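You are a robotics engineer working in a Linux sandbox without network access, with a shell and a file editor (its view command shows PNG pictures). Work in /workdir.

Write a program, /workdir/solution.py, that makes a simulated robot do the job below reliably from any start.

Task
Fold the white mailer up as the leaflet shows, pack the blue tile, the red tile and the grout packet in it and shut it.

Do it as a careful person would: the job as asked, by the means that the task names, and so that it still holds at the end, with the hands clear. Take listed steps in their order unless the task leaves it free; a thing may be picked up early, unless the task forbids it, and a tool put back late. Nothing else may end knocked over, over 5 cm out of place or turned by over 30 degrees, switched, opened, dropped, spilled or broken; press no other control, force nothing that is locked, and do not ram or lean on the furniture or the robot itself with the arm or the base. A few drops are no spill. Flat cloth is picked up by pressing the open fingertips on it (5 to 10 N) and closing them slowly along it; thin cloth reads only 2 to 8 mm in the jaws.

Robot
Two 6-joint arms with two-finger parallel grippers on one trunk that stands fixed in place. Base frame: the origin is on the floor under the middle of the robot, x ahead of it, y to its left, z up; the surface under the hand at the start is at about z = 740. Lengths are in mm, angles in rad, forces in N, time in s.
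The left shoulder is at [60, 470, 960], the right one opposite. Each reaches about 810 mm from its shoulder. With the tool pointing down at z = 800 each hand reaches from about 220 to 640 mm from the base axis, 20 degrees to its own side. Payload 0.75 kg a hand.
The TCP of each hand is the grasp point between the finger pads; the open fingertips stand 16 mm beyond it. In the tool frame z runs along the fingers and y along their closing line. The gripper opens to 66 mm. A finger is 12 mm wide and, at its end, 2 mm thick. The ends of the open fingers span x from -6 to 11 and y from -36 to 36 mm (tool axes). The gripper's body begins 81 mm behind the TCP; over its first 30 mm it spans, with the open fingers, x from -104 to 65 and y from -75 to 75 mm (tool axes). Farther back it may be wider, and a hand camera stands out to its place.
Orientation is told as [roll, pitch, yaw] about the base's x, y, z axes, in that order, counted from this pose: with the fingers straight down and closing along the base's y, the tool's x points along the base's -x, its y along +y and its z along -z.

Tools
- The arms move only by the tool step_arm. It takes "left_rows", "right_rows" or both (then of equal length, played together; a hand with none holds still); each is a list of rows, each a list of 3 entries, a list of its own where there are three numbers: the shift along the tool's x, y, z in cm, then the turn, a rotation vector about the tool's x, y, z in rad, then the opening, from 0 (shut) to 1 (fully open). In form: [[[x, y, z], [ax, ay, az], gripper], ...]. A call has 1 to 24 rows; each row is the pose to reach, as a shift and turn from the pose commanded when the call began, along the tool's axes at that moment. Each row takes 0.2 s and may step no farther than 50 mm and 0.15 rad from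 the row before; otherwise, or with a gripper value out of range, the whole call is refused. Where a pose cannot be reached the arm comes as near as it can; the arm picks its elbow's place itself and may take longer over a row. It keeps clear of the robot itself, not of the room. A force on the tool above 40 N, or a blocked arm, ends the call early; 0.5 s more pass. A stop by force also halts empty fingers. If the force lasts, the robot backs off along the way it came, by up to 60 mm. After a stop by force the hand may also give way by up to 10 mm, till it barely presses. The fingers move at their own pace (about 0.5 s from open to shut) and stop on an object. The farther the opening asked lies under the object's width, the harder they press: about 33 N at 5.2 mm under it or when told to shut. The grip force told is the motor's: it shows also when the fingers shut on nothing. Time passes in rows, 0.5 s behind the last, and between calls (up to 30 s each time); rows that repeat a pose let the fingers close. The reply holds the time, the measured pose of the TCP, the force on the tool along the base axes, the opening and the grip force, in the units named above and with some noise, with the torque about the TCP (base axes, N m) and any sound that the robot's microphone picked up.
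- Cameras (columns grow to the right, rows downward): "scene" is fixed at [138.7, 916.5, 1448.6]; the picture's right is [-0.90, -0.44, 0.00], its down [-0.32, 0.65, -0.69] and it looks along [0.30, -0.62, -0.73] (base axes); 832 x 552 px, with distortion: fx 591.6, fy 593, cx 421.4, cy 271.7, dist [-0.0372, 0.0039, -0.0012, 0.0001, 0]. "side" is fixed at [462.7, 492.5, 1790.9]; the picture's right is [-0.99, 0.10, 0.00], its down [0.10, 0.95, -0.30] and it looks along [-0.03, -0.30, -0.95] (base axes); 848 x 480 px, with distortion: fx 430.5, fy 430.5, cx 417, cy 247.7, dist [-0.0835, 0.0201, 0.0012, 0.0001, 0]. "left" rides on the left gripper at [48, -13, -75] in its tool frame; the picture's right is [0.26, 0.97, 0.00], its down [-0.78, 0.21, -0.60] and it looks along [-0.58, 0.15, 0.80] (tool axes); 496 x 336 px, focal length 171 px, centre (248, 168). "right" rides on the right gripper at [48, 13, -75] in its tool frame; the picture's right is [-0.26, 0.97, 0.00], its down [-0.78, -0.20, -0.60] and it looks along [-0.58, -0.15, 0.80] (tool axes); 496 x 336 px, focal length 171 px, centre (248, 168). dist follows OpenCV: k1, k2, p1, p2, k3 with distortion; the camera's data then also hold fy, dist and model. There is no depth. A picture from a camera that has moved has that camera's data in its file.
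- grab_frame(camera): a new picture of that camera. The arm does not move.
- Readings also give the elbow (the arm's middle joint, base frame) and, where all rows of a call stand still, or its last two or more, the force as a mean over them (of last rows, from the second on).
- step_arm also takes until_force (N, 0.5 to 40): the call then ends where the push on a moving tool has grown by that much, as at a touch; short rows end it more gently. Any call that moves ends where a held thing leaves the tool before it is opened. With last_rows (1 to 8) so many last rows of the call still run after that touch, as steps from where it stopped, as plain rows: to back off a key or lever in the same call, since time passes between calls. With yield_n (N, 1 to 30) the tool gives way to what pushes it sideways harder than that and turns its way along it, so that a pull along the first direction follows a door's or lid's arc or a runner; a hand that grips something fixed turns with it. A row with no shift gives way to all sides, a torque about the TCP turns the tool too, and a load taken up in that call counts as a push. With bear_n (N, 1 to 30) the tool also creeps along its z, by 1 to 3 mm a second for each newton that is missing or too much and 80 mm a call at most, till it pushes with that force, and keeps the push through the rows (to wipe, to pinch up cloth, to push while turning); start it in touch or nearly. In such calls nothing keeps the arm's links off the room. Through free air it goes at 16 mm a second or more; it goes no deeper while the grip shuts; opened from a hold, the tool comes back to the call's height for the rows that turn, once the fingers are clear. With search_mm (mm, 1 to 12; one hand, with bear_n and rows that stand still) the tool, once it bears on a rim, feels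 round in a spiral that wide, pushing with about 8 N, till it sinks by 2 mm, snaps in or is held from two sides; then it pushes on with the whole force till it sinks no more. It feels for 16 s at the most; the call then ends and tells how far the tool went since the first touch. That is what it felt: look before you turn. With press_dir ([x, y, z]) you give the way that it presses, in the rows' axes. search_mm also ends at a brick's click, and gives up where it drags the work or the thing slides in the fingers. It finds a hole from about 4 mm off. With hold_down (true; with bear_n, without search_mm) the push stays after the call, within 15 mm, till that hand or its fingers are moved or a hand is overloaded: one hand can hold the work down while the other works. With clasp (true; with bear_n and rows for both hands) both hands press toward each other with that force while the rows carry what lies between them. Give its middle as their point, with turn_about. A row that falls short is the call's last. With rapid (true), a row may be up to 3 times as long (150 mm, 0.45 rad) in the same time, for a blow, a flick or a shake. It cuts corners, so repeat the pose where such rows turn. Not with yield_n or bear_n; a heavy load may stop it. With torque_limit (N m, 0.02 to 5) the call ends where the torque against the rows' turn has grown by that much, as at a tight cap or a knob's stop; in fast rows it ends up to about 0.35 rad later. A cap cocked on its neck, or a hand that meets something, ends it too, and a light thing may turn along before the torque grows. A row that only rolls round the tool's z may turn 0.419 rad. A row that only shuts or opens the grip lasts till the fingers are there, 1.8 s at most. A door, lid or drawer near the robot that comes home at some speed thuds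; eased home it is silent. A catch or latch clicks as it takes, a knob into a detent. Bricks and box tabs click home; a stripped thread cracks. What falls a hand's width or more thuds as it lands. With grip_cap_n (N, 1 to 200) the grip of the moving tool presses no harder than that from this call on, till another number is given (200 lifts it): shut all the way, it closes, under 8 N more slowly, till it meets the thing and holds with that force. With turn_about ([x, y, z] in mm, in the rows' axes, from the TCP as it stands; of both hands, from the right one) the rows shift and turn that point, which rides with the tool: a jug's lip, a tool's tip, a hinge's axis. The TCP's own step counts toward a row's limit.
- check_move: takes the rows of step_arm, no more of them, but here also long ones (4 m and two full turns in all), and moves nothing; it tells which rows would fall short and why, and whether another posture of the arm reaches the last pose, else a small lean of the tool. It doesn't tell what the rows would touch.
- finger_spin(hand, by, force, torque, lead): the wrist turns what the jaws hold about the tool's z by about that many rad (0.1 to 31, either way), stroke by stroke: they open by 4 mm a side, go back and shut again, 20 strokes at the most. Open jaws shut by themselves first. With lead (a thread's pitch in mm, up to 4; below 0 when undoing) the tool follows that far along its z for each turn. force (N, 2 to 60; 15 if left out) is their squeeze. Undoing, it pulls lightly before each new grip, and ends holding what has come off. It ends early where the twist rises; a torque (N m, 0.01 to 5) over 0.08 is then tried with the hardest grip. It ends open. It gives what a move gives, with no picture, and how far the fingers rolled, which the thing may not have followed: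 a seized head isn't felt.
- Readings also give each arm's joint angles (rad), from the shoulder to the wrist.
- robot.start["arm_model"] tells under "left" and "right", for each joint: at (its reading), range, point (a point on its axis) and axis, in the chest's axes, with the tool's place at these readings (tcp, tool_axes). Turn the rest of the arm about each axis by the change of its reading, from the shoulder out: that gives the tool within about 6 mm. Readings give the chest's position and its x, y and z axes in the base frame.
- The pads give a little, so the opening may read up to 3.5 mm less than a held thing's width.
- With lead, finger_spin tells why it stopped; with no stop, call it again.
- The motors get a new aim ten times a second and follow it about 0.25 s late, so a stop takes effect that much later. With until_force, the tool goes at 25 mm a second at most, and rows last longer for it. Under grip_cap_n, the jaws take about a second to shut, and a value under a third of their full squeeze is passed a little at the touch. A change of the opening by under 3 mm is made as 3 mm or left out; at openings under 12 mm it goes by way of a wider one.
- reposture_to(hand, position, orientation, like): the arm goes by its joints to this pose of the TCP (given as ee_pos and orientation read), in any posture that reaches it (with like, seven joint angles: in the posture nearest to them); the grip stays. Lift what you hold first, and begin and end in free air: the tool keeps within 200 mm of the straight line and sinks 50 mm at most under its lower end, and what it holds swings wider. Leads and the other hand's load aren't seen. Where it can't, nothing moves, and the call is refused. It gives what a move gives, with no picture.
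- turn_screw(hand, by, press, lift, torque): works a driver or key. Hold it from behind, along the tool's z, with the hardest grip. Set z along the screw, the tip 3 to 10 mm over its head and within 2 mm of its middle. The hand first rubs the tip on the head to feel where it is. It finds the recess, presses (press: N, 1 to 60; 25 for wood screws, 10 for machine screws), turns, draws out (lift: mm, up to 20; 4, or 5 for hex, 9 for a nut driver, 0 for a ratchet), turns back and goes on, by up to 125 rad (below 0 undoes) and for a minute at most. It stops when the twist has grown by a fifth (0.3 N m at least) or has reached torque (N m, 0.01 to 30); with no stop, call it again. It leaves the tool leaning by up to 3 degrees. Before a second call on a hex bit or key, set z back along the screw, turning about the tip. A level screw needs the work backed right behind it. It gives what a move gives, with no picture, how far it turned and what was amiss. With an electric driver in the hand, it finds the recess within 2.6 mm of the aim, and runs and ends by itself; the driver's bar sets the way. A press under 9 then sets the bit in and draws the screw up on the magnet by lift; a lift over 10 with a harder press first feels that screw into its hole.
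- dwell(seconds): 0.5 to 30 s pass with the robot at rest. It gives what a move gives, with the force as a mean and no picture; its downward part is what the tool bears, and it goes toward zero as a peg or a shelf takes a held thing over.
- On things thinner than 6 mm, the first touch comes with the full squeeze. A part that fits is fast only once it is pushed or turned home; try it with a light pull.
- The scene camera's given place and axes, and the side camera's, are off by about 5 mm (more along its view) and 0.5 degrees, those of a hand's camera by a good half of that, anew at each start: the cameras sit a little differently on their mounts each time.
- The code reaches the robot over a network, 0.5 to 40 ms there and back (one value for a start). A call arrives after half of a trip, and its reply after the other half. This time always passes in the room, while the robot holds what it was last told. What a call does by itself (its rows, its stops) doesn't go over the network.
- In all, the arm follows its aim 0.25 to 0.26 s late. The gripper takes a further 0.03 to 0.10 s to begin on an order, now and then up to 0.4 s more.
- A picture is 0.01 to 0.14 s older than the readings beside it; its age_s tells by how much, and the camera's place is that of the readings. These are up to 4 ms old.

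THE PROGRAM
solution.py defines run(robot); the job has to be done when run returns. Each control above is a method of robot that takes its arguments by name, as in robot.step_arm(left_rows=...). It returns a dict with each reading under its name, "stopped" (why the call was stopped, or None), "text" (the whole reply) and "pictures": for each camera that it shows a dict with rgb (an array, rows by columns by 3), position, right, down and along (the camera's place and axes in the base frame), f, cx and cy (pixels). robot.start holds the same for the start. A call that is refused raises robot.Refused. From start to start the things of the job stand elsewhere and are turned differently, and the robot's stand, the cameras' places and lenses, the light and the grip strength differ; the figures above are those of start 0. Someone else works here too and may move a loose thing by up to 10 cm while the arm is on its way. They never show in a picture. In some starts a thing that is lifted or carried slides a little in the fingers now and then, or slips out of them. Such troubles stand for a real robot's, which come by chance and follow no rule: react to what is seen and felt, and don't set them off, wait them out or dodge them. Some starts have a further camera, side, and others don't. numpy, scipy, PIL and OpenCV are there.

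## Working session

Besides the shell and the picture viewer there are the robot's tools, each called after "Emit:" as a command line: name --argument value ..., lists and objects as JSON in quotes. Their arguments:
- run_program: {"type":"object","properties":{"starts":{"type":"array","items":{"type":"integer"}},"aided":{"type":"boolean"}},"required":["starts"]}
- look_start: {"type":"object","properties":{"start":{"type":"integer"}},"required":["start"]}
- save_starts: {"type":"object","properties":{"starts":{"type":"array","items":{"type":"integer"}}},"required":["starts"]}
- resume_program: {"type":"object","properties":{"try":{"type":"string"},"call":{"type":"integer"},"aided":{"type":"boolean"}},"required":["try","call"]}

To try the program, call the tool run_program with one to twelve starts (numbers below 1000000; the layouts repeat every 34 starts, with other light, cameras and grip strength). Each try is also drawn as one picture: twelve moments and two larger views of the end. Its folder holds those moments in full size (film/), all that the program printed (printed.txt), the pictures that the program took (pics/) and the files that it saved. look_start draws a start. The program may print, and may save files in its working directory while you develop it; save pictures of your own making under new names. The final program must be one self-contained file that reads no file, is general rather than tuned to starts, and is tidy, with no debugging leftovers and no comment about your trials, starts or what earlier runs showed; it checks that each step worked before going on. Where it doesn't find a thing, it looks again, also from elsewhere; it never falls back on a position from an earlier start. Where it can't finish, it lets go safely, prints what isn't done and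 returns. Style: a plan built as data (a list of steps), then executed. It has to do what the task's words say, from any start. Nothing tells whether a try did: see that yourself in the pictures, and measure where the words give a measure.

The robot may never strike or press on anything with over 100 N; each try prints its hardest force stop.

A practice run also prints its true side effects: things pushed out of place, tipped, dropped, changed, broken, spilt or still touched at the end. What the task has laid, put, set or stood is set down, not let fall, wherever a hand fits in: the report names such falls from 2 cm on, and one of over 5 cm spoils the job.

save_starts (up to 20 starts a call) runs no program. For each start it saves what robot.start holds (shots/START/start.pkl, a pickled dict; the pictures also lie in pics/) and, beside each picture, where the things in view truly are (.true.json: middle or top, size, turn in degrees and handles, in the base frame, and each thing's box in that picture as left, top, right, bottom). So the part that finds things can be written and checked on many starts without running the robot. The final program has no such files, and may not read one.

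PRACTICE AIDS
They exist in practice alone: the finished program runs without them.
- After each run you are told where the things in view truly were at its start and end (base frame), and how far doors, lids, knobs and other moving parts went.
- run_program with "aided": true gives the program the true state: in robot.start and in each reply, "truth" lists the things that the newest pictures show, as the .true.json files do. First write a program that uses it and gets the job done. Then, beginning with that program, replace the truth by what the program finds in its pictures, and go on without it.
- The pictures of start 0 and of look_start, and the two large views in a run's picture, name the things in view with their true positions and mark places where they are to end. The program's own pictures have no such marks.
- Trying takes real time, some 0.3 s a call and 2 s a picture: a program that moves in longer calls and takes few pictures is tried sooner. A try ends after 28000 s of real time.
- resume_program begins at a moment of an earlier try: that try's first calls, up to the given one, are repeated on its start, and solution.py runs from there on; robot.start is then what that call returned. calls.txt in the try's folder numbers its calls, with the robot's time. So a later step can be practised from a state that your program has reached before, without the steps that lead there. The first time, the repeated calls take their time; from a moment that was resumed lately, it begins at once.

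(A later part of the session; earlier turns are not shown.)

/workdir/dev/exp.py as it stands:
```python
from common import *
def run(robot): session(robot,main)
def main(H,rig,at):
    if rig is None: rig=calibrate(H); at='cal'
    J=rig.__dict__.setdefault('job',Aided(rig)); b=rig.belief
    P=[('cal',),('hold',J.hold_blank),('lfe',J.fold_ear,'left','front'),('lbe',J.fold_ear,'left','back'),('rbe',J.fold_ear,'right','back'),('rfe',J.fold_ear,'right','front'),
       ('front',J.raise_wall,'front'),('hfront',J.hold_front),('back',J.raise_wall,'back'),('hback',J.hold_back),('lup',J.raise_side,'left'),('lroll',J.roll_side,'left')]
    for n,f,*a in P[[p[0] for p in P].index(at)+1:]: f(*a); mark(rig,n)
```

```bash
cd /workdir; cat dev/common.py; cat dev/harness.py; cat dev/dry.py; cat last
```

```text
from harness import *
import harness
def lean(tilt,az): return np.array([np.sin(tilt*DEG)*np.cos(az*DEG),np.sin(tilt*DEG)*np.sin(az*DEG),-np.cos(tilt*DEG)])
def tool_at(p,tilt,az,spin):
    R=turn(np.array([np.sin(az*DEG),-np.cos(az*DEG),0])*tilt*DEG)@about_z(spin*DEG)@DOWN; return pose(R,p-R@TIP)
def calibrate(H):
    rig=Rig(H); b=rig.belief
    for h in rig.arms: rig.anchor(h)
    m=H.th['white mailer']; b.reset(0,m['centre'][0],.5); b.reset(1,m['centre'][1],.5); b.reset(5,m['yaw']*DEG,.3*DEG); B=b.base()
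    for hand,other,park,spots in (('left','right',[300,-250,1000],[((0,0,150),0,0,0),((0,120,90),20,180,80),((80,0,70),35,-90,-60),((-120,30,60),35,90,60),((0,-20,60),35,180,-130),((-150,0,50),45,-90,-90),((0,60,60),10,0,20)]),
                           ('right','left',[350,620,1000],[((200,0,150),30,60,60),((170,0,80),45,70,120),((170,0,80),45,40,0),((200,0,50),40,90,70)])):
        rig.travel(other,pose(DOWN,park)); views=[]
        for p,t,a,s in spots:
            rig.travel(hand,tool_at(place(B,p),t,a,s),rest=2); views.append(rig.view(hand))
        arm=rig.arms[hand]; m0=arm.mount; arm.mount=seat_camera(m0,[v.picture for v in views],arm.width); say('mount',arm.mount[:3,3]-m0[:3,3],turn_of(arm.mount[:3,:3]@m0[:3,:3].T)/DEG)
        say([int(100*b.fit([v],(24,16,12,8,6,4,3,2.5),True)) for v in views],b.errors(hand)[:3],b.errors(hand)[3:12]/DEG)
    rig.travel('right',pose(DOWN,[300,-250,1000]))
    say([round(b.fit([rig.view(c)],(16,12,8,6,4,3,2.5),True),2) for c in rig.fixed]); rig.move('left',pose(DOWN,[380,420,900]),speed=40); est(rig); mark(rig,'cal')
    return rig

def sync(H,rig,look='left'):
    b=rig.belief; m=H.th['white mailer']; b.reset(0,m['centre'][0],1.5); b.reset(1,m['centre'][1],1.5); b.reset(5,m['yaw']*DEG,.7*DEG)
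    for k,v in H.angles(False).items(): b.expect(k,v,.3)
    if look: b.fit([rig.view(look)],(5,3,2.5))
def on_panel(b,name,uv,pointing,sign=1,point=TIP,w=0,**ang):
    a=b.angles(); a.update({k.replace('_',' '):v for k,v in ang.items()})
    return hand_pose(unfold(b.base(),a)[name],[*uv,w],pointing,np.array([0,0,sign*1.]),point)
def along(b,name,uv,d,sign=1,point=TIP,w=0,**ang):
    """tool on a panel, pointing as near to d (box frame) as the panel's plane allows"""
    a=b.angles(); a.update({k.replace('_',' '):v for k,v in ang.items()})
    F=unfold(b.base(),a)[name]; p=(b.base()[:3,:3]@np.array(d,float))@F[:3,:3]; p[2]=0
    return hand_pose(F,[*uv,w],p,np.array([0,0,sign*1.]),point)
import plan
from plan import *
class Aided(Job):
    def look(self,*cams):
        H=harness.H; rig=self.rig; b=self.belief
        if H.rb.__class__.__name__=='Mock': return
        vs=[snap(rig,c,'look') for c in cams]
        m=H.th['white mailer']; b.reset(0,m['centre'][0],1.); b.reset(1,m['centre'][1],1.); b.reset(5,m['yaw']*DEG,.5*DEG)
        for k,v in H.angles().items(): b.expect(k,v,.3)
        b.fit(vs,(4,3,2.5)); say('look (%d/%d)'%(b.matched.sum(),b.seen.sum()),truth())
    def note(self,tag,hand='left',cam=None):
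        if cam: snap(self.rig,cam,tag)
        st(self.rig,tag,hand)
    def chosen(self,best): say('chose %.0f'%best[0],best[1])
    def weighed(self,hand,option,rows,opening,clouds):
        import os
        if os.environ.get('W') and rows is None:
            q=np.array([0,0,1.5,0,1.5,0]); Q=np.array([q:=self.rig.arms[hand].joints_for(t,self.belief.errors(hand),q) for t in clouds]); print(option,'no posture',Q[:,2].min().round(2),Q[:,3],Q[:,4],Q[:,5])
        elif os.environ.get('W'):
            g=np.array([self.rig.gap(hand,q,opening,c) for q,c in zip(rows,clouds)]); k=g.argmin(); P=clouds[k]
            if g.min()>float(os.environ['W']):
                p=P[np.argmin([self.rig.gap(hand,rows[k],opening,p[None]) for p in P])]; T=self.rig.arms[hand].true_pose(rows[k],self.belief.errors(hand))
                print(option,g.round(),place(inverse(self.belief.base()),p).round(),place(inverse(T),p).round())
import pickle,glob,copy,traceback,time
from core import *
import core
np.set_printoptions(precision=1,suppress=True,linewidth=200)
LONG={'front wall':'front','back wall':'back','lid':'lid','tuck flap':'tuck'}
for s in SIDES: LONG.update({f'{s} outer wall':f'{s} outer',f'{s} wall top':f'{s} rim',f'{s} inner wall':f'{s} inner',f'{s} lid wing':f'{s} wing',f'{s} front ear':f'{s} front ear',f'{s} back ear':f'{s} back ear'})
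def short(n): return ''.join(w[0] for w in n.split()) if ' ' in n else n[:1].upper()
def fmt(a,lo=.5): return ' '.join(f'{short(k)}={a[k]:.0f}' for k in CREASES if k in a and abs(a[k])>lo)
class Proxy:
    """counts calls and remembers the truth of practice runs"""
    def __init__(s,robot):
        s.rb=robot; s.start=robot.start; s.Refused=robot.Refused; s.n=0; s.th={}; s.f=open('log.txt','w'); s.log=[]; s.marks={}; s.r=robot.start; s.note(s.r); s.t0=time.time()
    def note(s,r): s.fresh={t['name']:t for t in r.get('truth',[])}; s.th.update(s.fresh)
    def p(s,*a): print(*a,file=s.f,flush=True)
    def __getattr__(s,name):
        if name.startswith('_'): raise AttributeError(name)
        def call(**k):
            r=getattr(s.rb,name)(**k); s.n+=1; s.note(r)
            if name!='grab_frame' and 'left_ee_pos' in r: s.r=r
            for l in r['text'].split('\n'):
                if not l.startswith(('left_','right_','chest','time_s','taken','left joints','right joints','stops so')): s.p('  >',s.n,l)
            return r
        return call
    def angles(s,fresh=True): return {LONG[n[13:]]:t['now'] for n,t in (s.fresh if fresh else s.th).items() if n[13:] in LONG}
H=None
def say(*a): H.p(H.n,*a)
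def truth():
    m=H.th.get('white mailer')
    return '' if m is None else '| T %d %d %d %d t%d '%(*m['centre'],m['yaw'],m['tilt'])+fmt(H.angles())
def st(rig,tag='',hand='left',point=TIP):
    B=rig.belief.base()
    say(tag,'at',place(inverse(B),place(rig.tool(hand),point)),'miss',rig.miss(hand,point)@B[:3,:3],'g',rig.arms[hand].width,'F',(np.array(H.r[hand+'_wrist_force'])@B[:3,:3]).round().astype(int),truth())
def est(rig,tag=''):
    b=rig.belief; say(tag,'E %.0f %.0f %.1f'%(*b.mean[:2],b.mean[5]/DEG),fmt(b.angles()),'(%d/%d)'%(b.matched.sum(),b.seen.sum()),truth())
def keep(rig,v,tag=''):
    H.log.append(dict(n=H.n,tag=tag,cam=v.name,pic=v.picture,q=v.q,hidden=np.packbits(v.hidden),C=rig.belief.camera(v)[0],mean=rig.belief.mean.copy(),th=dict(H.th),fresh=list(H.fresh),tools={h:(rig.tool(h),rig.arms[h].width) for h in rig.arms})); return v
def snap(rig,cam,tag=''): return keep(rig,rig.view(cam),tag)
def mark(rig,name):
    r=rig.robot; rig.robot=None; H.marks[name]=(H.n,H.r['time_s'],pickle.dumps(rig),dict(H.th)); rig.robot=r; say('MARK',name,'t=%.0f real %.0f'%(H.r['time_s'],time.time()-H.t0))
def resumed(robot):
    """the saved state that belongs to the moment this run resumes from"""
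    if robot.start['time_s']<.5: return None,None
    best=None
    for f in sorted(glob.glob('/workdir/runs/*/marks.pkl')):
        for name,(n,t,blob,th) in pickle.load(open(f,'rb')).items():
            if abs(t-robot.start['time_s'])<3:
                try: rig=pickle.loads(blob)
                except Exception: continue
                d=sum(np.linalg.norm(a.forward(a.q)[:3,3]-robot.start[h+'_ee_pos']) for h,a in rig.arms.items())+abs(t-robot.start['time_s'])*3
                if best is None or d<=best[0]: best=(d,name,n,rig,th,f)
    d,name,H.n,rig,th,f=best; H.th={**th,**H.th}; rig.robot=H; say('resumed',f[14:-10],name,round(d,1)); rig.read(robot.start); return rig,name
def session(robot,main):
    global H
    H=Proxy(robot)
    try: main(H,*resumed(robot))
    except Exception as e: H.p('  File "',' < '.join(f'{f.name}:{f.lineno}' for f in traceback.extract_tb(e.__traceback__)[:0:-1]),repr(e))
    finally:
        pickle.dump(H.log,open('log.pkl','wb')); pickle.dump(H.marks,open('marks.pkl','wb'))
def overlay(e,mean=None,sc=1.,C=None):
    p=e['pic']; im=cv2.resize(p['rgb'][:,:,::-1],None,fx=sc,fy=sc,interpolation=cv2.INTER_CUBIC); b=Belief(None)
    i,X,px,n,kind,w=visible_marks(viewof(e),e['C'] if C is None else C,b.panels(e['mean'] if mean is None else mean))
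    for q,k in zip(px,kind): cv2.circle(im,tuple(int(a) for a in ((q+.5)*sc-.5)*16),16,[(0,0,255),(0,200,0),(0,255,255)][k],-1,cv2.LINE_AA,4)
    return im
def viewof(e):
    s=e['pic']['rgb'].shape[:2]; return View(e['cam'],e['pic'],e['q'],np.unpackbits(e['hidden'])[:s[0]*s[1]].reshape(s)>0)
def tile(ims,cols,name='a'):
    ims=ims+[ims[0]*0]*(-len(ims)%cols); cv2.imwrite(f'/workdir/view/{name}.png',np.vstack([np.hstack(ims[i:i+cols]) for i in range(0,len(ims),cols)]))
def load(run,what='log'): return pickle.load(open(glob.glob(f'/workdir/runs/{run:03d}_*')[0]+f'/{what}.pkl','rb'))
"""kinematic stand-in for the robot: catches reach and code errors"""
import sys,os,json; sys.path.insert(0,'/workdir/dev')
from harness import *
class Mock:
    class Refused(Exception): pass
    def __init__(s,n):
        s.start=pickle.load(open(f'/workdir/shots/{n}/start.pkl','rb')); th={}
        for f in glob.glob(f'/workdir/shots/{n}/pics/*.true.json'):
            for t in json.load(open(f))['things']: th[t['name']]=t
        s.start['truth']=list(th.values()); s.r=dict(s.start,text=''); s.C={}; s.A={h:Arm(h,s.start) for h in SIDES}; s.q={h:s.A[h].q for h in SIDES}
    def put(s,h,M,near=None):
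        s.q[h]=s.A[h].solve(M,s.q[h] if near is None else near); j=s.q[h].copy(); j[[0,3,5]]*=SIDES[h]; s.r[h+'_joint angles']=np.insert(j,2,0)
        s.C[h]=M; s.r[h+'_ee_pos']=list(M[:3,3]); s.r[h+'_orientation']=list(Rotation.from_matrix(M[:3,:3]@DOWN).as_euler('xyz'))
    def reposture_to(s,hand,position,orientation,**k): s.put(hand,pose(Rotation.from_euler('xyz',orientation).as_matrix()@DOWN,position)); return dict(s.r)
    def step_arm(s,**k):
        for h in ('left','right'):
            if h+'_rows' in k:
                C=s.C[h]
                for a in k[h+'_rows']: s.put(h,C@pose(turn(a[1]),np.array(a[0])*10))
                s.r[h+'_gripper_width']=a[2]*66; n=len(k[h+'_rows'])
        s.r['time_s']+=.5+.2*n; return dict(s.r)
    def dwell(s,seconds): return dict(s.r)
    def grab_frame(s,camera): p=s.start['pictures'][camera]; return dict(s.r,pictures={camera:dict(p,rgb=p['rgb']*0)})
def watch():
    play=Rig.play
    def checked(self,plans,*a,**k):
        import inspect
        for h,rows in plans.items():
            P=self.cloud(OTHER[h]); fr=[f for f in inspect.stack() if f.filename.endswith(('plan.py','exp.py'))][0]
            g=min(self.gap(h,q,o,P) for q,o in rows); arm=self.arms[h]
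            low=min(place(arm.true_pose(q,self.belief.errors(h)),(BODY[:,None,0]+CUBE*BODY[:,None,1]).reshape(-1,3))[:,2].min() for q,o in rows)-TABLE
            Q=np.array([arm.aim]+[q for q,o in rows]); jump=np.abs(np.diff(Q,axis=0)).max()
            if g<5 or low<3 or jump>.4: print(f'  ! {fr.function}:{fr.lineno} {h} gap {g:.0f} body {low:.0f} jump {jump:.2f}',Q.min(0),Q.max(0))
        return play(self,plans,*a,**k)
    Rig.play=checked
    travel=Rig.travel
    def told(self,hand,target,opening=None,points=np.zeros((0,3)),rest=0,then=()):
        then=list(then)
        try: return travel(self,hand,target,opening,points,rest,then)
        except Failure:
            arm=self.arms[hand]; o=arm.opening if opening is None else opening; Bi=inverse(self.belief.base())
            for tag,q in [('from',arm.aim)]+[('to',arm.joints_for(t,self.belief.errors(hand),np.array([0,0,1.5,0,1.5,0]))) for t in [target]+then[-1:]]:
                P=np.r_[points,self.cloud(OTHER[hand])]; g=[self.gap(hand,q,o,p[None]) for p in P[::2]]; p=P[::2][np.argmin(g)]; T=arm.true_pose(q,self.belief.errors(hand))
                print(tag,q,'tip',place(Bi@T,TIP),'gap %.0f none %.0f'%(min(g),self.gap(hand,q,o,P[:0])),'box',place(Bi,p),'tool',place(inverse(T),p))
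            raise
    Rig.travel=told
if __name__=='__main__':
    watch()
    os.makedirs('/tmp/dry',exist_ok=True); os.chdir('/tmp/dry'); import exp
    m=Mock(int(sys.argv[1]))
    if len(sys.argv)>2:
        n,t,blob,th=load(int(sys.argv[2]),'marks')[sys.argv[3]]; rig=pickle.loads(blob); print('call',n)
        for h,a in rig.arms.items(): m.put(h,a.forward(a.q),a.q); m.C[h]=a.command
        m.r['time_s']=t; m.r['truth']=list(th.values()); m.start=dict(m.r)
    exp.run(m); L=open('log.txt').read(); print(L[L.find('File "')-2:] if 'File "' in L else 'dry ok t=%.0f'%m.r['time_s'])
#!/bin/bash
d=$(ls -d /workdir/runs/* | tail -1); date +%H:%M; cat $d/log.txt | cut -c1-220 | tail -${N:-60}; python3 /workdir/dev/sheet.py - "$@"
```

```bash
cd /workdir; sed -n 225,400p dev/core.py
```

```text
        x, y = x * k + 2 * p1 * x * y + p2 * (r + 2 * x * x), y * k + p1 * (r + 2 * y * y) + 2 * p2 * x * y
    pixels = np.stack([picture["cx"] + picture["f"] * x, picture["cy"] + picture.get("fy", picture["f"]) * y], -1)
    return np.clip(pixels - 0.5, -2e4, 2e4)


def in_frame(picture, pixels, margin=3):
    size = np.array(picture["rgb"].shape[1::-1])
    return ((pixels > margin) & (pixels < size - 1 - margin)).all(-1)


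def lookup(image, pixels):
    pixels = pixels.astype(np.float32)
    return cv2.remap(image, pixels[..., 0], pixels[..., 1], cv2.INTER_LINEAR, borderMode=cv2.BORDER_REPLICATE)


def hull_mask(picture, camera, solids, grow):
    """The pixels that a set of convex solids cover."""
    mask = np.zeros(picture["rgb"].shape[:2], np.uint8)
    for corners in solids:
        if ((corners - camera[:3, 3]) @ camera[:3, 2]).min() > 1:
            cv2.fillConvexPoly(mask, cv2.convexHull(project(picture, camera, corners).round().astype(np.int32)), 1)
    return cv2.dilate(mask, cv2.getStructuringElement(cv2.MORPH_ELLIPSE, (2 * grow + 1,) * 2)) > 0


FALLING, STEP, GROOVE = range(3)


def edge_strength(grey, pixels, normals, kinds, reach):
    """Offsets along each normal, and how much the picture there looks like that kind of edge."""
    offsets = np.arange(-reach - 2, reach + 2.01, 0.5)
    along = normals[:, None, ::-1] * [-1.5, 1.5]
    across = pixels[:, None] + offsets[:, None] * normals[:, None]
    profile = sum(lookup(grey, across + k * along) for k in (-1, 0, 1)) / 600
    fall = profile[:, 2:-6] - profile[:, 6:-2]
    groove = np.minimum(profile[:, :-8], profile[:, 8:]) - profile[:, 4:-4]
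    return offsets[4:-4], np.choose(kinds[:, None], [fall, np.abs(fall), groove])


def edge_candidates(grey, pixels, normals, kinds, reach):
    """For each point the offsets of the three likeliest edges, and their weights."""
    offsets, strength = edge_strength(grey, pixels, normals, kinds, reach)
    before, here, after = strength[:, :-2], strength[:, 1:-1], strength[:, 2:]
    peak = (here >= before) & (here > after)
    fine = 0.25 * (before - after) / np.minimum(before - 2 * here + after, -1e-6)
    least = np.where(kinds == FALLING, 0.05, 0.02)[:, None]
    weight = peak * np.clip((here - least) / (2.5 * least), 0, 1) * np.where(kinds == FALLING, 1, 0.6)[:, None]
    best = np.argsort(-weight - 1e-3 * here, 1)[:, :3]
    return np.take_along_axis(offsets[1:-1] + fine * peak, best, 1), np.take_along_axis(weight, best, 1)


def robust_step(jacobian, offsets, weights, information, pull, reach):
    """One round of fitting to edge candidates under a Gaussian prior."""
    step = np.zeros(len(pull))
    rows = np.arange(len(offsets))
    for scale in np.geomspace(0.8 * reach, max(reach / 5, 0.8), 6):
        miss = offsets - (jacobian @ step)[:, None]
        fit = weights / (1 + (miss / scale) ** 2) ** 2
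        best = fit.argmax(1)
        weight = fit[rows, best] / (1.5 * scale) ** 2
        normal = jacobian.T @ (jacobian * weight[:, None]) + information
        step = np.linalg.solve(normal, jacobian.T @ (weight * offsets[rows, best]) + pull)
    return step, normal, (np.abs(miss[rows, best]) < 1.3) & (weights[rows, best] > 0)


def seat_camera(mount, pictures, opening):
    """Where a hand's camera truly sits, from the fingers' edges in its pictures."""
    picture = pictures[0]
    grey = np.mean([p["rgb"].mean(2) for p in pictures], 0).astype(np.float32)
    ends = np.array([(np.add(edge, [0, opening / 2, 0]) * [1, side, 1]) for edge in FINGER_EDGES for side in (1, -1)])
    points = np.concatenate([np.linspace(a, b, 12) for a, b in ends])
    tangents = np.repeat(unit(ends[:, 1] - ends[:, 0]), 12, 0)
    information = np.diag(1 / np.r_[[4.0] * 3, [0.5 * DEG] * 3] ** 2)

    def edges(camera):
        pixels = project(picture, camera, points)
        return pixels, unit(project(picture, camera, points + tangents) - pixels)[:, ::-1] * [1, -1]

    def refine(twist):
        for reach in (12, 8, 6, 4, 3, 2):
            camera = nudge(twist, mount[:3, 3]) @ mount
            pixels, normals = edges(camera)
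            offsets, weights = edge_candidates(grey, pixels, normals, np.full(len(points), STEP), reach)
            slope = np.stack([dot(project(picture, camera, points + 0.1 * e) - pixels, normals) * 10
                              for e in np.eye(3)], 1)
            step, _, good = robust_step(-np.c_[slope, np.cross(points - camera[:3, 3], slope)], offsets,
                                        weights * in_frame(picture, pixels)[:, None], information,
                                        -information @ twist, reach)
            twist = twist + step
        strength = edge_strength(grey, pixels, normals, np.full(len(points), STEP), 0.5)[1].max(1)
        return (good * np.minimum(strength, 0.2)).sum(), twist

    guesses = [np.array([x, y, z, 0, 0, 0.0]) for x in (-3, 0, 3) for y in (-3, 0, 3) for z in (-3, 0, 3)]
    return nudge(max(map(refine, guesses), key=lambda fit: fit[0])[1], mount[:3, 3]) @ mount


# ------------------------------------------------------------------ mailer
# The mailer's frame: u along the floor to the right, v towards the lid, w up from the table.

CARD = 1.6
HALF_LENGTH, HALF_WIDTH, HEIGHT = 95.75, 61.0, 68.0
EAR_HINGE, WING_HINGE, LID_LENGTH = 93.4, 87.5, 119.2
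SIDES = {"right": 1, "left": -1}
ENDS = {"front": -1, "back": 1}


def cut_blank():
    """Each panel's parent, a point on its crease, the crease's direction and its outline."""
    def mirrored(outline, u, v=1):
        return [(u * a, v * b) for a, b in outline]

    def whole(half):
        return half + mirrored(half, -1)[::-1]

    panels = {
        "floor": (None, None, None, whole([(95.75, -61), (95.75, 61)])),
        "front": ("floor", (0, -61), (-1, 0), whole([(93.4, -61), (93.4, -129), (10.5, -129), (8.5, -122.8),
                                                     (3.5, -119)])),
        "back": ("floor", (0, 61), (1, 0), whole([(93.4, 61), (93.4, 129)])),
        "lid": ("back", (0, 129), (1, 0), whole([(87.5, 129), (87.5, 248.2)])),
        "tuck": ("lid", (0, 248.2), (1, 0), whole([(83.7, 248.2), (83.7, 289), (80.8, 300), (72.5, 308.8),
                                                   (61, 312)]))}
    outer = [(95.75, -61.7), (163.8, -61.7), (163.8, 61.7), (95.75, 61.7)]
    rim = [(163.8, -59.3), (168.7, -59.2), (168.7, 59.2), (163.8, 59.3)]
    inner = [(168.7, -59.2), (235, -55.8), (235, -44.5), (236.6, -43), (236.6, -22), (235, -20.5)]
    inner += mirrored(inner, 1, -1)[::-1]
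    wing = [(87.5, 131.5), (96, 131.8), (107, 135.5), (116, 141.5), (126, 150.5), (138, 166.5), (147.6, 182),
            (147.6, 223), (87.5, 244.3)]
    ear = [(93.4, 63), (147, 63.3), (150.6, 68), (150.6, 111.7), (125, 125.3), (93.4, 127.5)]
    for side, s in SIDES.items():
        for name, parent, outline in (("outer", "floor", outer), ("rim", side + " outer", rim),
                                      ("inner", side + " rim", inner), ("wing", "lid", wing),
                                      ("front ear", "front", mirrored(ear, 1, -1)), ("back ear", "back", ear)):
            panels[f"{side} {name}"] = (parent, (s * outline[0][0], 0), (0, -s), mirrored(outline, s))
    return panels


PANELS = cut_blank()
NAMES = list(PANELS)
CREASES = NAMES[1:]


def lineage(name):
    return [] if name == "floor" else [name] + lineage(PANELS[name][0])


CARRIED_BY = np.array([[crease in lineage(name) for crease in CREASES] for name in NAMES])


def draw_blank():
    chart = np.zeros((1000, 1000), np.uint8)
    for index, name in enumerate(NAMES):
        cv2.fillPoly(chart, [np.round(np.add(PANELS[name][3], [250, 150]) * 32).astype(np.int32)], index + 1, shift=4)
    return chart.astype(np.int8) - 1


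CHART = draw_blank()


def panel_at(points):
    """Which panel lies at these points of the flat blank (-1 for none)."""
    cells = np.clip(np.round((points + [250, 150]) * 2), 0, 999).astype(int)
    return CHART[cells[..., 1], cells[..., 0]]


CUT, FOLD, SLOT, SLOT_END = range(4)


def mark_blank():
    """Points along the blank's edges: their panel, place, tangent, outward direction and sort."""
    marks = []
    for index, name in enumerate(NAMES):
        outline = np.array(PANELS[name][3], float)
        sense = np.sign(cv2.contourArea(outline.astype(np.float32), True))
        for a, b in zip(outline, np.roll(outline, -1, 0)):
            count = int(np.linalg.norm(b - a) / 4.95)
            tangent = unit(b - a)
```

```bash
cd /workdir; sed -n 400,560p dev/core.py
```

```text
            tangent = unit(b - a)
            outward = sense * tangent[::-1] * [1, -1]
            for k in range(count):
                point = a + (k + 0.5) / count * (b - a)
                beyond = panel_at(point + 2.2 * outward)
                neighbour = NAMES[beyond] if beyond >= 0 else ""
                if not neighbour or PANELS[neighbour][0] != name:
                    marks.append((index, *point, 0, *tangent, 0, *outward, 0,
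                                  FOLD if neighbour == PANELS[name][0] else CUT))
    for u in (-91.2, 91.2):
        for s in (-1, 1):
            marks += [(0, u, s * v, 0, 0, 1, 0, 1, 0, 0, SLOT) for v in (23, 28, 33, 38, 42)]
            marks += [(0, u, s * v, 0, 1, 0, 0, 0, s * k, 0, SLOT_END) for v, k in ((19.7, 1), (45, -1))]
    marks = np.array(marks)
    return marks[:, 0].astype(int), marks[:, 1:4], marks[:, 4:7], marks[:, 7:10], marks[:, 10].astype(int)


MARK_PANEL, MARK_POINT, MARK_TANGENT, MARK_OUTWARD, MARK_SORT = mark_blank()


def unfold(base, angles):
    """Each panel's frame (which carries the flat blank's coordinates) for crease angles in degrees."""
    frames = {"floor": base @ pose(None, [0, 0, CARD / 2])}
    for name in CREASES:
        parent, pivot, axis, _ = PANELS[name]
        angle = angles.get(name, 0) * DEG
        frames[name] = frames[parent] @ nudge([0, 0, 0, axis[0] * angle, axis[1] * angle, 0], [*pivot, 0])
    return frames


def dot_blank():
    """Points spread over the flat blank, and their panels."""
    grid = np.mgrid[-240:241:15, -135:316:15].reshape(2, -1).T
    grid = grid[panel_at(grid) >= 0]
    return np.r_[MARK_POINT[::2, :2], grid], np.r_[MARK_PANEL[::2], panel_at(grid)]


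DOT_POINT, DOT_PANEL = dot_blank()


def card_cloud(panels, without=()):
    """Points spread over the mailer, but for some of its panels."""
    keep = ~np.isin(DOT_PANEL, [NAMES.index(name) for name in without])
    frames = np.array([panels[name] for name in NAMES])[DOT_PANEL[keep]]
    return np.einsum("nij,nj->ni", frames[:, :3, :2], DOT_POINT[keep]) + frames[:, :3, 3]


def cast(frames, eye, targets):
    """Where the rays from the eye meet each panel, as a share of the way to their targets."""
    origin = np.einsum("pji,pj->pi", frames[:, :3, :3], eye - frames[:, :3, 3])[:, None]
    rays = (targets - eye) @ frames[:, :3, :3]
    share = -origin[..., 2] / np.where(np.abs(rays[..., 2]) < 1e-9, 1e-9, rays[..., 2])
    hit = panel_at(origin[..., :2] + share[..., None] * rays[..., :2]) == np.arange(len(frames))[:, None]
    return np.where(hit & (share > 0), share, np.inf)


def visible_marks(view, camera, panels):
    """The marks that a view shows: index, place, pixel, normal in the picture, kind of edge and weight."""
    picture, eye = view.picture, camera[:3, 3]
    frames = np.array([panels[name] for name in NAMES])
    axes = frames[MARK_PANEL, :3, :3]
    points, tangents, outward = (np.einsum("nij,nj->ni", axes, v) for v in (MARK_POINT, MARK_TANGENT, MARK_OUTWARD))
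    points = points + frames[MARK_PANEL, :3, 3]
    distance = np.linalg.norm(points - eye, axis=1)
    rays = (points - eye) / distance[:, None]
    points -= CARD / 2 * axes[:, :, 2] * np.sign(dot(axes[:, :, 2], rays))[:, None]
    aside = np.cross(tangents, rays)
    pixels = project(picture, camera, points)
    index = np.nonzero((rays @ camera[:3, 2] > 0.35) & in_frame(picture, pixels) & (dot(aside, aside) > 0.06))[0]
    index = index[~view.hidden[pixels[index, 1].round().astype(int), pixels[index, 0].round().astype(int)]]
    points, pixels, distance, sort = points[index], pixels[index], distance[index], MARK_SORT[index]
    aside = unit(aside[index]) * np.where(dot(aside, outward)[index] < 0, -1, 1)[:, None]
    keep = np.ones(len(index), bool)
    for k in (-1, 0, 1):
        shares = cast(frames, eye, points + k * aside * np.maximum(2.5 * distance / picture["f"], 2.5)[:, None])
        shares[MARK_PANEL[index], np.arange(len(index))] = np.inf
        behind = (shares.min(0) - 1) * distance
        keep &= behind > (-9 if k else -2.5)
    backdrop = np.abs(dot(frames[shares.argmin(0), :3, 2], axes[index, :, 2]))
    flatness = np.array([0] + [panels[name][:3, 2] @ panels[PANELS[name][0]][:3, 2] for name in CREASES])
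    on_card = (sort == CUT) & np.isfinite(behind)
    keep &= ~(on_card & (behind < 12) & (backdrop > 0.9)) & ~((sort == FOLD) & (flatness[MARK_PANEL[index]] > 0.85))
    kinds = np.where(sort == SLOT, GROOVE, np.where(on_card | (sort == FOLD), STEP, FALLING))
    along = project(picture, camera, points + tangents[index]) - pixels
    normals = unit(along)[:, ::-1] * [1, -1]
    normals *= np.sign(dot(project(picture, camera, points + aside) - pixels, normals))[:, None]
    weights = np.minimum(1.25 * np.linalg.norm(along, axis=1), 1)
    return tuple(a[keep] for a in (index, points, pixels, normals, kinds, weights))


class View:
    """A picture, with the joint angles of the arm that took it and what the robot hides in it."""

    def __init__(self, name, picture, q, hidden):
        self.name, self.picture, self.q, self.hidden = name, picture, q, hidden
        self.grey = cv2.GaussianBlur(picture["rgb"][:, :, 1:].mean(2).astype(np.float32), (0, 0), 0.6)


class Belief:
    """A Gaussian estimate of the mailer's place and creases, and of the arms' and cameras' errors."""

    PARTS = {"left": slice(22, 46), "right": slice(46, 70), "scene": slice(70, 76), "side": slice(76, 82)}

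    def __init__(self, arms):
        self.arms = arms
        self.mean = np.zeros(82)
        self.mean[2] = TABLE
        fixed_camera = np.r_[[6] * 3, [0.6 * DEG] * 3]
        self.cov = np.diag(np.r_[[0.02] * 3, [1e-4] * 19, ARM_SPREAD, ARM_SPREAD, fixed_camera, fixed_camera] ** 2)
        self.seen = self.matched = np.zeros(len(NAMES))

    def base(self, mean=None):
        x = self.mean if mean is None else mean
        return pose(turn([x[3], x[4], 0]) @ about_z(x[5]), x[:3])

    def angles(self, mean=None):
        return dict(zip(CREASES, (self.mean if mean is None else mean)[6:22] / DEG))

    def panels(self, mean=None):
        return unfold(self.base(mean), self.angles(mean))

    def errors(self, hand):
        return self.mean[self.PARTS[hand]]

    def reset(self, index, value, spread):
        if value is not None:
            self.mean[index] = value
        self.cov[index, :] = self.cov[:, index] = 0
        self.cov[index, index] = spread ** 2

    def expect(self, crease, angle=None, spread=5.0):
        self.reset(6 + CREASES.index(crease), None if angle is None else angle * DEG, spread * DEG)

    def spread(self, crease):
        return np.sqrt(np.diag(self.cov)[6 + CREASES.index(crease)]) / DEG

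    def shake(self, shift, degrees):
        """Allows for the mailer having slid over the table."""
        self.cov[[0, 1, 5], [0, 1, 5]] += np.array([shift, shift, degrees * DEG]) ** 2

    def camera(self, view, mean=None, wobble=np.zeros(6)):
        """A view's true camera pose, and the point that its errors turn about."""
        errors = (self.mean if mean is None else mean)[self.PARTS[view.name]]
        if view.q is None:
            centre = view.picture["position"]
            return nudge(errors + wobble, centre) @ camera_pose(view.picture), centre
        arm = self.arms[view.name]
        tool = arm.true_pose(view.q, errors)
        return nudge(wobble, place(tool, TIP)) @ tool @ arm.mount, place(tool, TIP)

    def fit(self, views, reaches=(10, 7, 5, 3.5, 2.5, 2.5), learn=False, guess=None, wobble=1.0):
        """Updates the estimate from the mailer's edges in some views; with learn, the errors too."""
        free = np.r_[np.arange(82 if learn else 22), 82 + np.arange(6 * len(views))]
        prior = np.r_[self.mean, np.zeros(6 * len(views))]
        cov = np.diag(np.r_[np.zeros(82), np.tile([0.4] * 3 + [0.15 * DEG] * 3, len(views)) * wobble] ** 2)
        cov[:82, :82] = self.cov
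        information = np.linalg.inv(cov[np.ix_(free, free)])
        x = prior.copy()
        if guess is not None:
            x[:len(guess)] = guess
        for reach in reaches:
```

```bash
cd /workdir/dev; time python3 dry.py 5 22 hold
```

```text
call 40
  File " roomiest:84 < approach:92 < tip_flap:134 < raise_side:250 < main:8 Failure('the left hand has no room to work')

real	0m6.591s
user	0m4.593s
sys	0m0.212s
```

```bash
cd /workdir/dev; W=-50 python3 dry.py 5 22 hold | tail -12; grep chose /tmp/dry/log.txt
```

```text
(0, 52, 1) no posture 1.63 [-0.3 -0.3 -0.4 -1.2 -3.   3.1  3.1  3. ] [1.  0.9 0.5 0.1 0.4 0.7 0.7 0.8] [-3.1 -3.1 -3.  -2.1 -0.3 -0.1 -0.1  0. ]
(0, 52, -1) [60. 36. 36. 35.  9.  1.  5. -0.] [-102.  -28.   64.] [ 26. -14. -36.]
(0, 42, 1) no posture 1.63 [-0.3 -0.3 -0.4 -1.2 -3.  -3.   3.1  2.9] [1.  0.9 0.5 0.1 0.4 0.4 0.4 0.4] [-3.1 -3.1 -3.  -2.1 -0.4 -0.2 -0.1  0.1]
(0, 42, -1) [60. 36. 36. 35. 14. 14. 13.  9.] [-102.  -28.   64.] [ 34. -14. -31.]
(0, 32, 1) [60. 36. 36. 22. 30. 33. 26. 12.] [-104.  -18.   58.] [-31.   9. -15.]
(0, 32, -1) [60. 36. 36. 35. 34. 32. 27. -3.] [-84.  61. 206.] [-112.  -11.  -96.]
(0, 1) [ 18.  18. -23.] [-135.   61.  150.] [ -58.   -0. -108.]
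(0, -1) no posture 2.03 [-0.  -0.   0.6] [0.7 0.6 1. ] [3.1 3.1 2.3]
(-10, 1) [ 28.  20. -23.] [-135.   61.  150.] [ -68.   -0. -108.]
(-10, -1) no posture 2.07 [-0.  -0.   0.6] [0.7 0.6 1. ] [3.1 3.1 2.3]
  File " roomiest:84 < approach:92 < tip_flap:134 < raise_side:250 < main:8 Failure('the left hand has no room to work')

40 chose 15 (np.int64(-78), -1)
48 chose 25 (np.int64(-88), 1, 0)
53 chose 15 (np.int64(100), -1)
61 chose 25 (np.int64(88), 1, 0)
66 chose 15 (np.int64(100), -1)
73 chose 23 (np.int64(88), -1, 0)
77 chose 15 (np.int64(-78), -1)
84 chose 21 (np.int64(-88), -1, 0)
88 chose 24 (12, 32, -1)
95 chose 11 (55, 15)
102 chose 12 (0, 32, 1)
115 chose 0 None
```

Emit:
resume_program --try "022_start5" --call 40 --aided true

```text
start 5: the program ran to its end; ended at 292 s after 108 calls; force stops 0; side effects: sample box right back ear is still touched; picture: runs/026_start5/film.png
truly, at the start (base frame, mm): white mailer middle [388.0, 224.0, 741.0], turned -92.0 degrees; blue tile middle [483.0, -228.0, 757.0], turned -29.0 degrees; white mailer inside top [392.0, 223.0, 742.0], turned -92.0 degrees; red tile middle [528.0, -156.0, 757.0], turned -29.0 degrees; grout packet middle [572.0, -84.0, 758.0], turned -34.0 degrees; sample board middle [528.0, -156.0, 744.0], turned -31.0 degrees; white mailer right inner wall middle [380.0, 22.0, 741.0], turned to 0.0 degrees (shut 90.0, open 0.0); white mailer right front ear middle [290.0, 106.0, 741.0], turned to -0.0 degrees (shut 90.0, open 0.0); white mailer front wall middle [293.0, 227.0, 741.0], turned to 0.0 degrees (shut 90.0, open 0.0); white mailer right outer wall middle [383.0, 94.0, 741.0], turned to 0.0 degrees (shut 90.0, open 0.0); white mailer right wall top middle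 [381.0, 57.0, 741.0], turned to 0.0 degrees (shut 90.0, open 0.0); white mailer right back ear middle [477.0, 99.0, 741.0], turned to 0.0 degrees (shut 90.0, open 0.0); white mailer back wall middle [483.0, 220.0, 741.0], turned to -0.0 degrees (shut 90.0, open 0.0); white mailer left front ear middle [299.0, 348.0, 741.0], turned to -0.0 degrees (shut 90.0, open 0.0); white mailer left outer wall middle [392.0, 353.0, 741.0], turned to -0.0 degrees (shut 90.0, open 0.0); white mailer left wall top middle [394.0, 390.0, 741.0], turned to 0.0 degrees (shut 90.0, open 0.0)
truly, at the end (base frame, mm): white mailer middle [307.0, 270.0, 748.0], turned -109.0 degrees; blue tile middle [483.0, -228.0, 757.0], turned -29.0 degrees; white mailer inside top [311.0, 269.0, 749.0], turned -109.0 degrees; red tile middle [528.0, -156.0, 757.0], turned -29.0 degrees; grout packet middle [572.0, -84.0, 758.0], turned -34.0 degrees; white mailer right back ear middle [357.0, 130.0, 757.0], turned to 34.2 degrees (shut 90.0, open 0.0); white mailer left wall top middle [362.0, 427.0, 748.0], turned to -0.1 degrees (shut 90.0, open 0.0); white mailer left inner wall middle [374.0, 461.0, 748.0], turned to 0.0 degrees (shut 90.0, open 0.0); white mailer right lid wing middle [449.0, 100.0, 742.0], turned to 0.4 degrees (shut 90.0, open 0.0); white mailer left outer wall middle [350.0, 393.0, 748.0], turned to 0.1 degrees (shut 90.0, open 0.0); white mailer left front ear middle [288.0, 384.0, 797.0], turned to 74.0 degrees (shut 90.0, open 0.0); white mailer right outer wall middle [265.0, 147.0, 748.0], turned to 0.1 degrees (shut 90.0, open 0.0); white mailer back wall middle [397.0, 239.0, 741.0], turned to 7.3 degrees (shut 90.0, open 0.0); white mailer right wall top middle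 [253.0, 113.0, 748.0], turned to -0.1 degrees (shut 90.0, open 0.0); white mailer left back ear middle [428.0, 334.0, 768.0], turned to 74.8 degrees (shut 90.0, open 0.0); white mailer lid middle [485.0, 208.0, 741.0], turned to -0.5 degrees (shut 90.0, open 0.0)
truly, parts that move: white mailer right inner wall turns from 90 (shut) to 0 (open) degrees: 0 at the start, 0 to 0.4 on the way, 0.1 at the end; white mailer right front ear turns from 90 (shut) to 0 (open) degrees: -0 at the start, -0 to 145.4 on the way, 61 at the end; white mailer front wall turns from 90 (shut) to 0 (open) degrees: 0 at the start, 0 to 90.5 on the way, 90.5 at the end; white mailer right outer wall turns from 90 (shut) to 0 (open) degrees: 0 at the start, -0.4 to 2.3 on the way, 0.1 at the end; white mailer right wall top turns from 90 (shut) to 0 (open) degrees: 0 at the start, -0.3 to 0 on the way, -0.1 at the end; white mailer right back ear turns from 90 (shut) to 0 (open) degrees: 0 at the start, 0 to 145.3 on the way, 34.2 at the end; white mailer back wall turns from 90 (shut) to 0 (open) degrees: -0 at the start, -0.1 to 27.7 on the way, 7.3 at the end; white mailer left front ear turns from 90 (shut) to 0 (open) degrees: -0 at the start, -0 to 146.5 on the way, 74 at the end
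```

```bash
cd /workdir; N=110 ./last 5 .6 | cut -c1-170
```

```text
11:39
40 resumed 022_start5 hold 0.6
40 chose 15 (np.int64(-78), -1)
43 look (76/76) | T 388 224 741 -92 t0 
46 nipped at [-121.   -78.7    1. ] miss [ 0.   0.7 -1.6] g 57.3 F [-3 -5 18] | T 388 224 741 -92 t0 
47 tipped at [-118.9  -78.2   15. ] miss [ 1.4  0.2 -2.7] g 54.2 F [1 2 7] | T 388 224 741 -92 t0 lfe=29
50 look (67/67) | T 388 224 741 -92 t0 lfe=15
50 chose 22 (np.int64(-88), 1, 0)
53 look (138/139) | T 388 224 741 -92 t0 lfe=15
54 50 at [-110.   -87.4   35.8] miss [ 2.5 -0.6  0.7] g 40.2 F [-1  0 -9] | T 388 224 742 -92 t0 lfe=47
55 most at [-38.  -87.9  29.9] miss [ 1.2 -0.1 -0.4] g 40.2 F [-4 -5  5] | T 388 224 741 -92 t0 lfe=146
57 look (220/221) | T 388 224 741 -92 t0 lfe=75
57 MARK lfe t=132 real 65
57 chose 15 (np.int64(100), -1)
60 look (149/168) | T 388 224 741 -92 t0 
63 nipped at [-121.3   97.9    0.9] miss [ 0.3  2.1 -1.5] g 56.2 F [-3 -9 12] | T 388 223 741 -92 t0 
64 tipped at [-118.3   99.3   14.9] miss [ 0.8  0.7 -2.6] g 53.8 F [3 7 3] | T 389 223 741 -92 t0 lbe=28
67 look (157/158) | T 389 223 741 -93 t0 lbe=15
67 chose 23 (np.int64(88), 1, 0)
70 look (130/130) | T 389 223 741 -93 t0 lbe=15
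71 50 at [-111.1   88.1   36.9] miss [ 3.5 -0.1 -0.3] g 39.8 F [-2  1 -7] | T 389 223 741 -93 t0 lbe=48
72 most at [-38.6  88.1  28.9] miss [ 1.8 -0.1  0.5] g 39.8 F [-3 -8  4] | T 389 223 741 -93 t0 lbe=147
74 look (158/159) | T 389 223 741 -93 t0 lbe=75
74 MARK lbe t=167 real 116
74 chose 15 (np.int64(100), -1)
76 look (138/138) | T 389 223 741 -93 t0 lbe=75
79 nipped at [121.4  98.7   0.8] miss [-0.4  1.3 -1.4] g 55.8 F [-3 -4 10] | T 388 223 741 -92 t0 lbe=75
80 tipped at [118.7  99.3  14.9] miss [-1.2  0.7 -2.6] g 53.4 F [ -6 -11  11] | T 388 223 741 -92 t0 rbe=29 lbe=75
83 look (115/115) | T 388 223 741 -92 t0 rbe=15 lbe=75
83 chose 21 (np.int64(88), -1, 0)
85 look (184/188) | T 388 223 741 -92 t0 rbe=15 lbe=75
86 50 at [111.3  85.6  37.6] miss [-3.8  2.4 -1. ] g 39.8 F [18 18 -4] | T 388 223 741 -92 t0 rbe=47 lbe=75
87 most at [39.1 86.5 30. ] miss [-2.3  1.5 -0.5] g 39.8 F [11 14 -4] | T 388 223 741 -92 t0 rbe=145 lbe=75
89 look (194/196) | T 388 223 741 -92 t0 rbe=74 lbe=75
89 MARK rbe t=194 real 154
89 chose 15 (np.int64(-88), -1)
91 look (243/255) | T 388 223 741 -92 t0 rbe=74 lfe=75
94 nipped at [120.6 -88.3   1.1] miss [ 0.4  0.3 -1.6] g 56.2 F [ 0  0 13] | T 389 224 741 -93 t0 rbe=74 lfe=75
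95 tipped at [118.6 -87.8  15.6] miss [-1.1 -0.2 -3.3] g 51.9 F [-5 -4 12] | T 389 224 741 -93 t0 rfe=29 rbe=74 lfe=75
98 look (188/196) | T 389 224 741 -93 t0 rfe=14 rbe=74 lfe=75
98 chose 18 (np.int64(-100), -1, 0)
100 look (240/253) | T 389 224 741 -93 t0 rfe=14 rbe=74 lfe=75
101 50 at [ 108.7 -102.    36.2] miss [-1.1  2.   0.5] g 40.2 F [10  6 -7] | T 389 224 741 -93 t0 rfe=48 rbe=74 lfe=75
102 most at [  38.2 -101.2   30.8] miss [-1.4  1.2 -1.4] g 39.8 F [2 1 4] | T 389 224 741 -93 t0 rfe=145 rbe=74 lfe=75
104 look (276/300) | T 389 224 741 -93 t0 rfe=74 rbe=74 lfe=75
104 MARK rfe t=224 real 198
104 chose 24 (12, 32, -1)
106 look (245/261) | T 389 224 741 -93 t0 rfe=74 rbe=74 lfe=75
108 gripped at [-102.  -109.    32.6] miss [-0.3 -1.   0.6] g 0.8 F [-4 -5  6] | T 389 224 741 -93 t0 rfe=74 rbe=74 lfe=75 lbe=75
110 45 at [-101.6  -73.4   57.1] miss [-0.6  0.7  1.2] g 0.8 F [ 1 -7  1] | T 389 224 741 -93 t0 F=44 rfe=74 rbe=74 lfe=75 lbe=75
112 90 at [-103.8  -28.5   55.6] miss [ 1.6  0.8 -6.4] g 2.3 F [ -4 -10  15] | T 407 221 741 -97 t0 F=62 rfe=74 rbe=74 lfe=76 lbe=75
112 MARK front t=236 real 220
112 chose 12 (62, 15)
115 look (194/198) | T 407 221 741 -97 t0 F=62 rfe=74 rbe=74 lfe=76 lbe=75
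116 touch at [76.5  5.5 87.2] miss [ 3.5 -0.  -9.2] g 44.9 F [ 8 -3  9] | T 407 221 741 -97 t0 F=62 rfe=79 rbe=74 lfe=76 lbe=75
118 pressed at [78.5  8.6 85.2] miss [ 1.5 -3.1 -7.2] g 44.1 F [ 2 -1 13] | T 406 221 741 -97 t0 F=65 rfe=78 rbe=74 lfe=75 lbe=75
121 look (114/144) | T 406 222 743 -96 t1 F=77 ro=1 rfe=71 rbe=74 lfe=75 lbe=75
121 MARK hfront t=246 real 238
121 chose 12 (0, 32, 1)
125 look (143/216) | T 385 232 745 -95 t2 F=90 ro=2 rfe=62 rbe=74 lbe=75
127 gripped at [-102.5  108.7   33.7] miss [ 0.4  1.3 -0.4] g 0.8 F [0 1 4] | T 384 234 744 -95 t2 ro=2 rfe=61 rbe=74 lfe=75 lbe=73
129 45 at [-104.9   72.9   58.3] miss [ 2.8 -0.2  0.2] g 0.8 F [ 0  9 -5] | T 369 240 746 -96 t3 B=28 ro=2 rw=1 rfe=61 rbe=71 lo=-1 lbe=75
131 90 at [-102.1   28.4   51. ] miss [-0.  -0.7 -1.8] g 0.8 F [ 0  4 -2] | T 307 269 743 -108 t2 B=27 L=-1 rw=1 rbe=28 lfe=74 lbe=89
131 MARK back t=269 real 273
134 both at [90.4  0.7 38.7] miss [-7.9  3.3 24.7] g 48.0 F [ 1 -1  5] | T 306 271 743 -108 t1 B=28 L=-5 ro=1 rw=-11 rbe=31 lfe=74 lbe=88
138 look (193/524) | T 304 271 750 -108 t8 B=8 rbe=39 lfe=74 lbe=75
138 MARK hback t=274 real 283
138 chose 11 (0, 1)
141 look (40/110) | T 304 271 750 -108 t8 B=8 rbe=36 lfe=74 lbe=75
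144 nipped at [-204.9   -1.     1.4] miss [-0.5  1.  -2. ] g 54.6 F [ 1 -1 16] | T 303 268 741 -108 t0 B=8 rbe=33 lr=-1 li=1 lfe=74 lbe=75
145 tipped at [-200.2   11.4   31.3] miss [ -1.1 -11.4  -2.5] g 53.0 F [-1  5 -5] | T 307 270 748 -109 t7 B=7 rbe=34 lfe=74 lbe=75
148 look (39/119) | T 307 270 748 -109 t7 B=7 rbe=34 lfe=74 lbe=75
  File " tip_flap:149 < raise_side:250 < main:8 Failure('the left outer did not come up')
```

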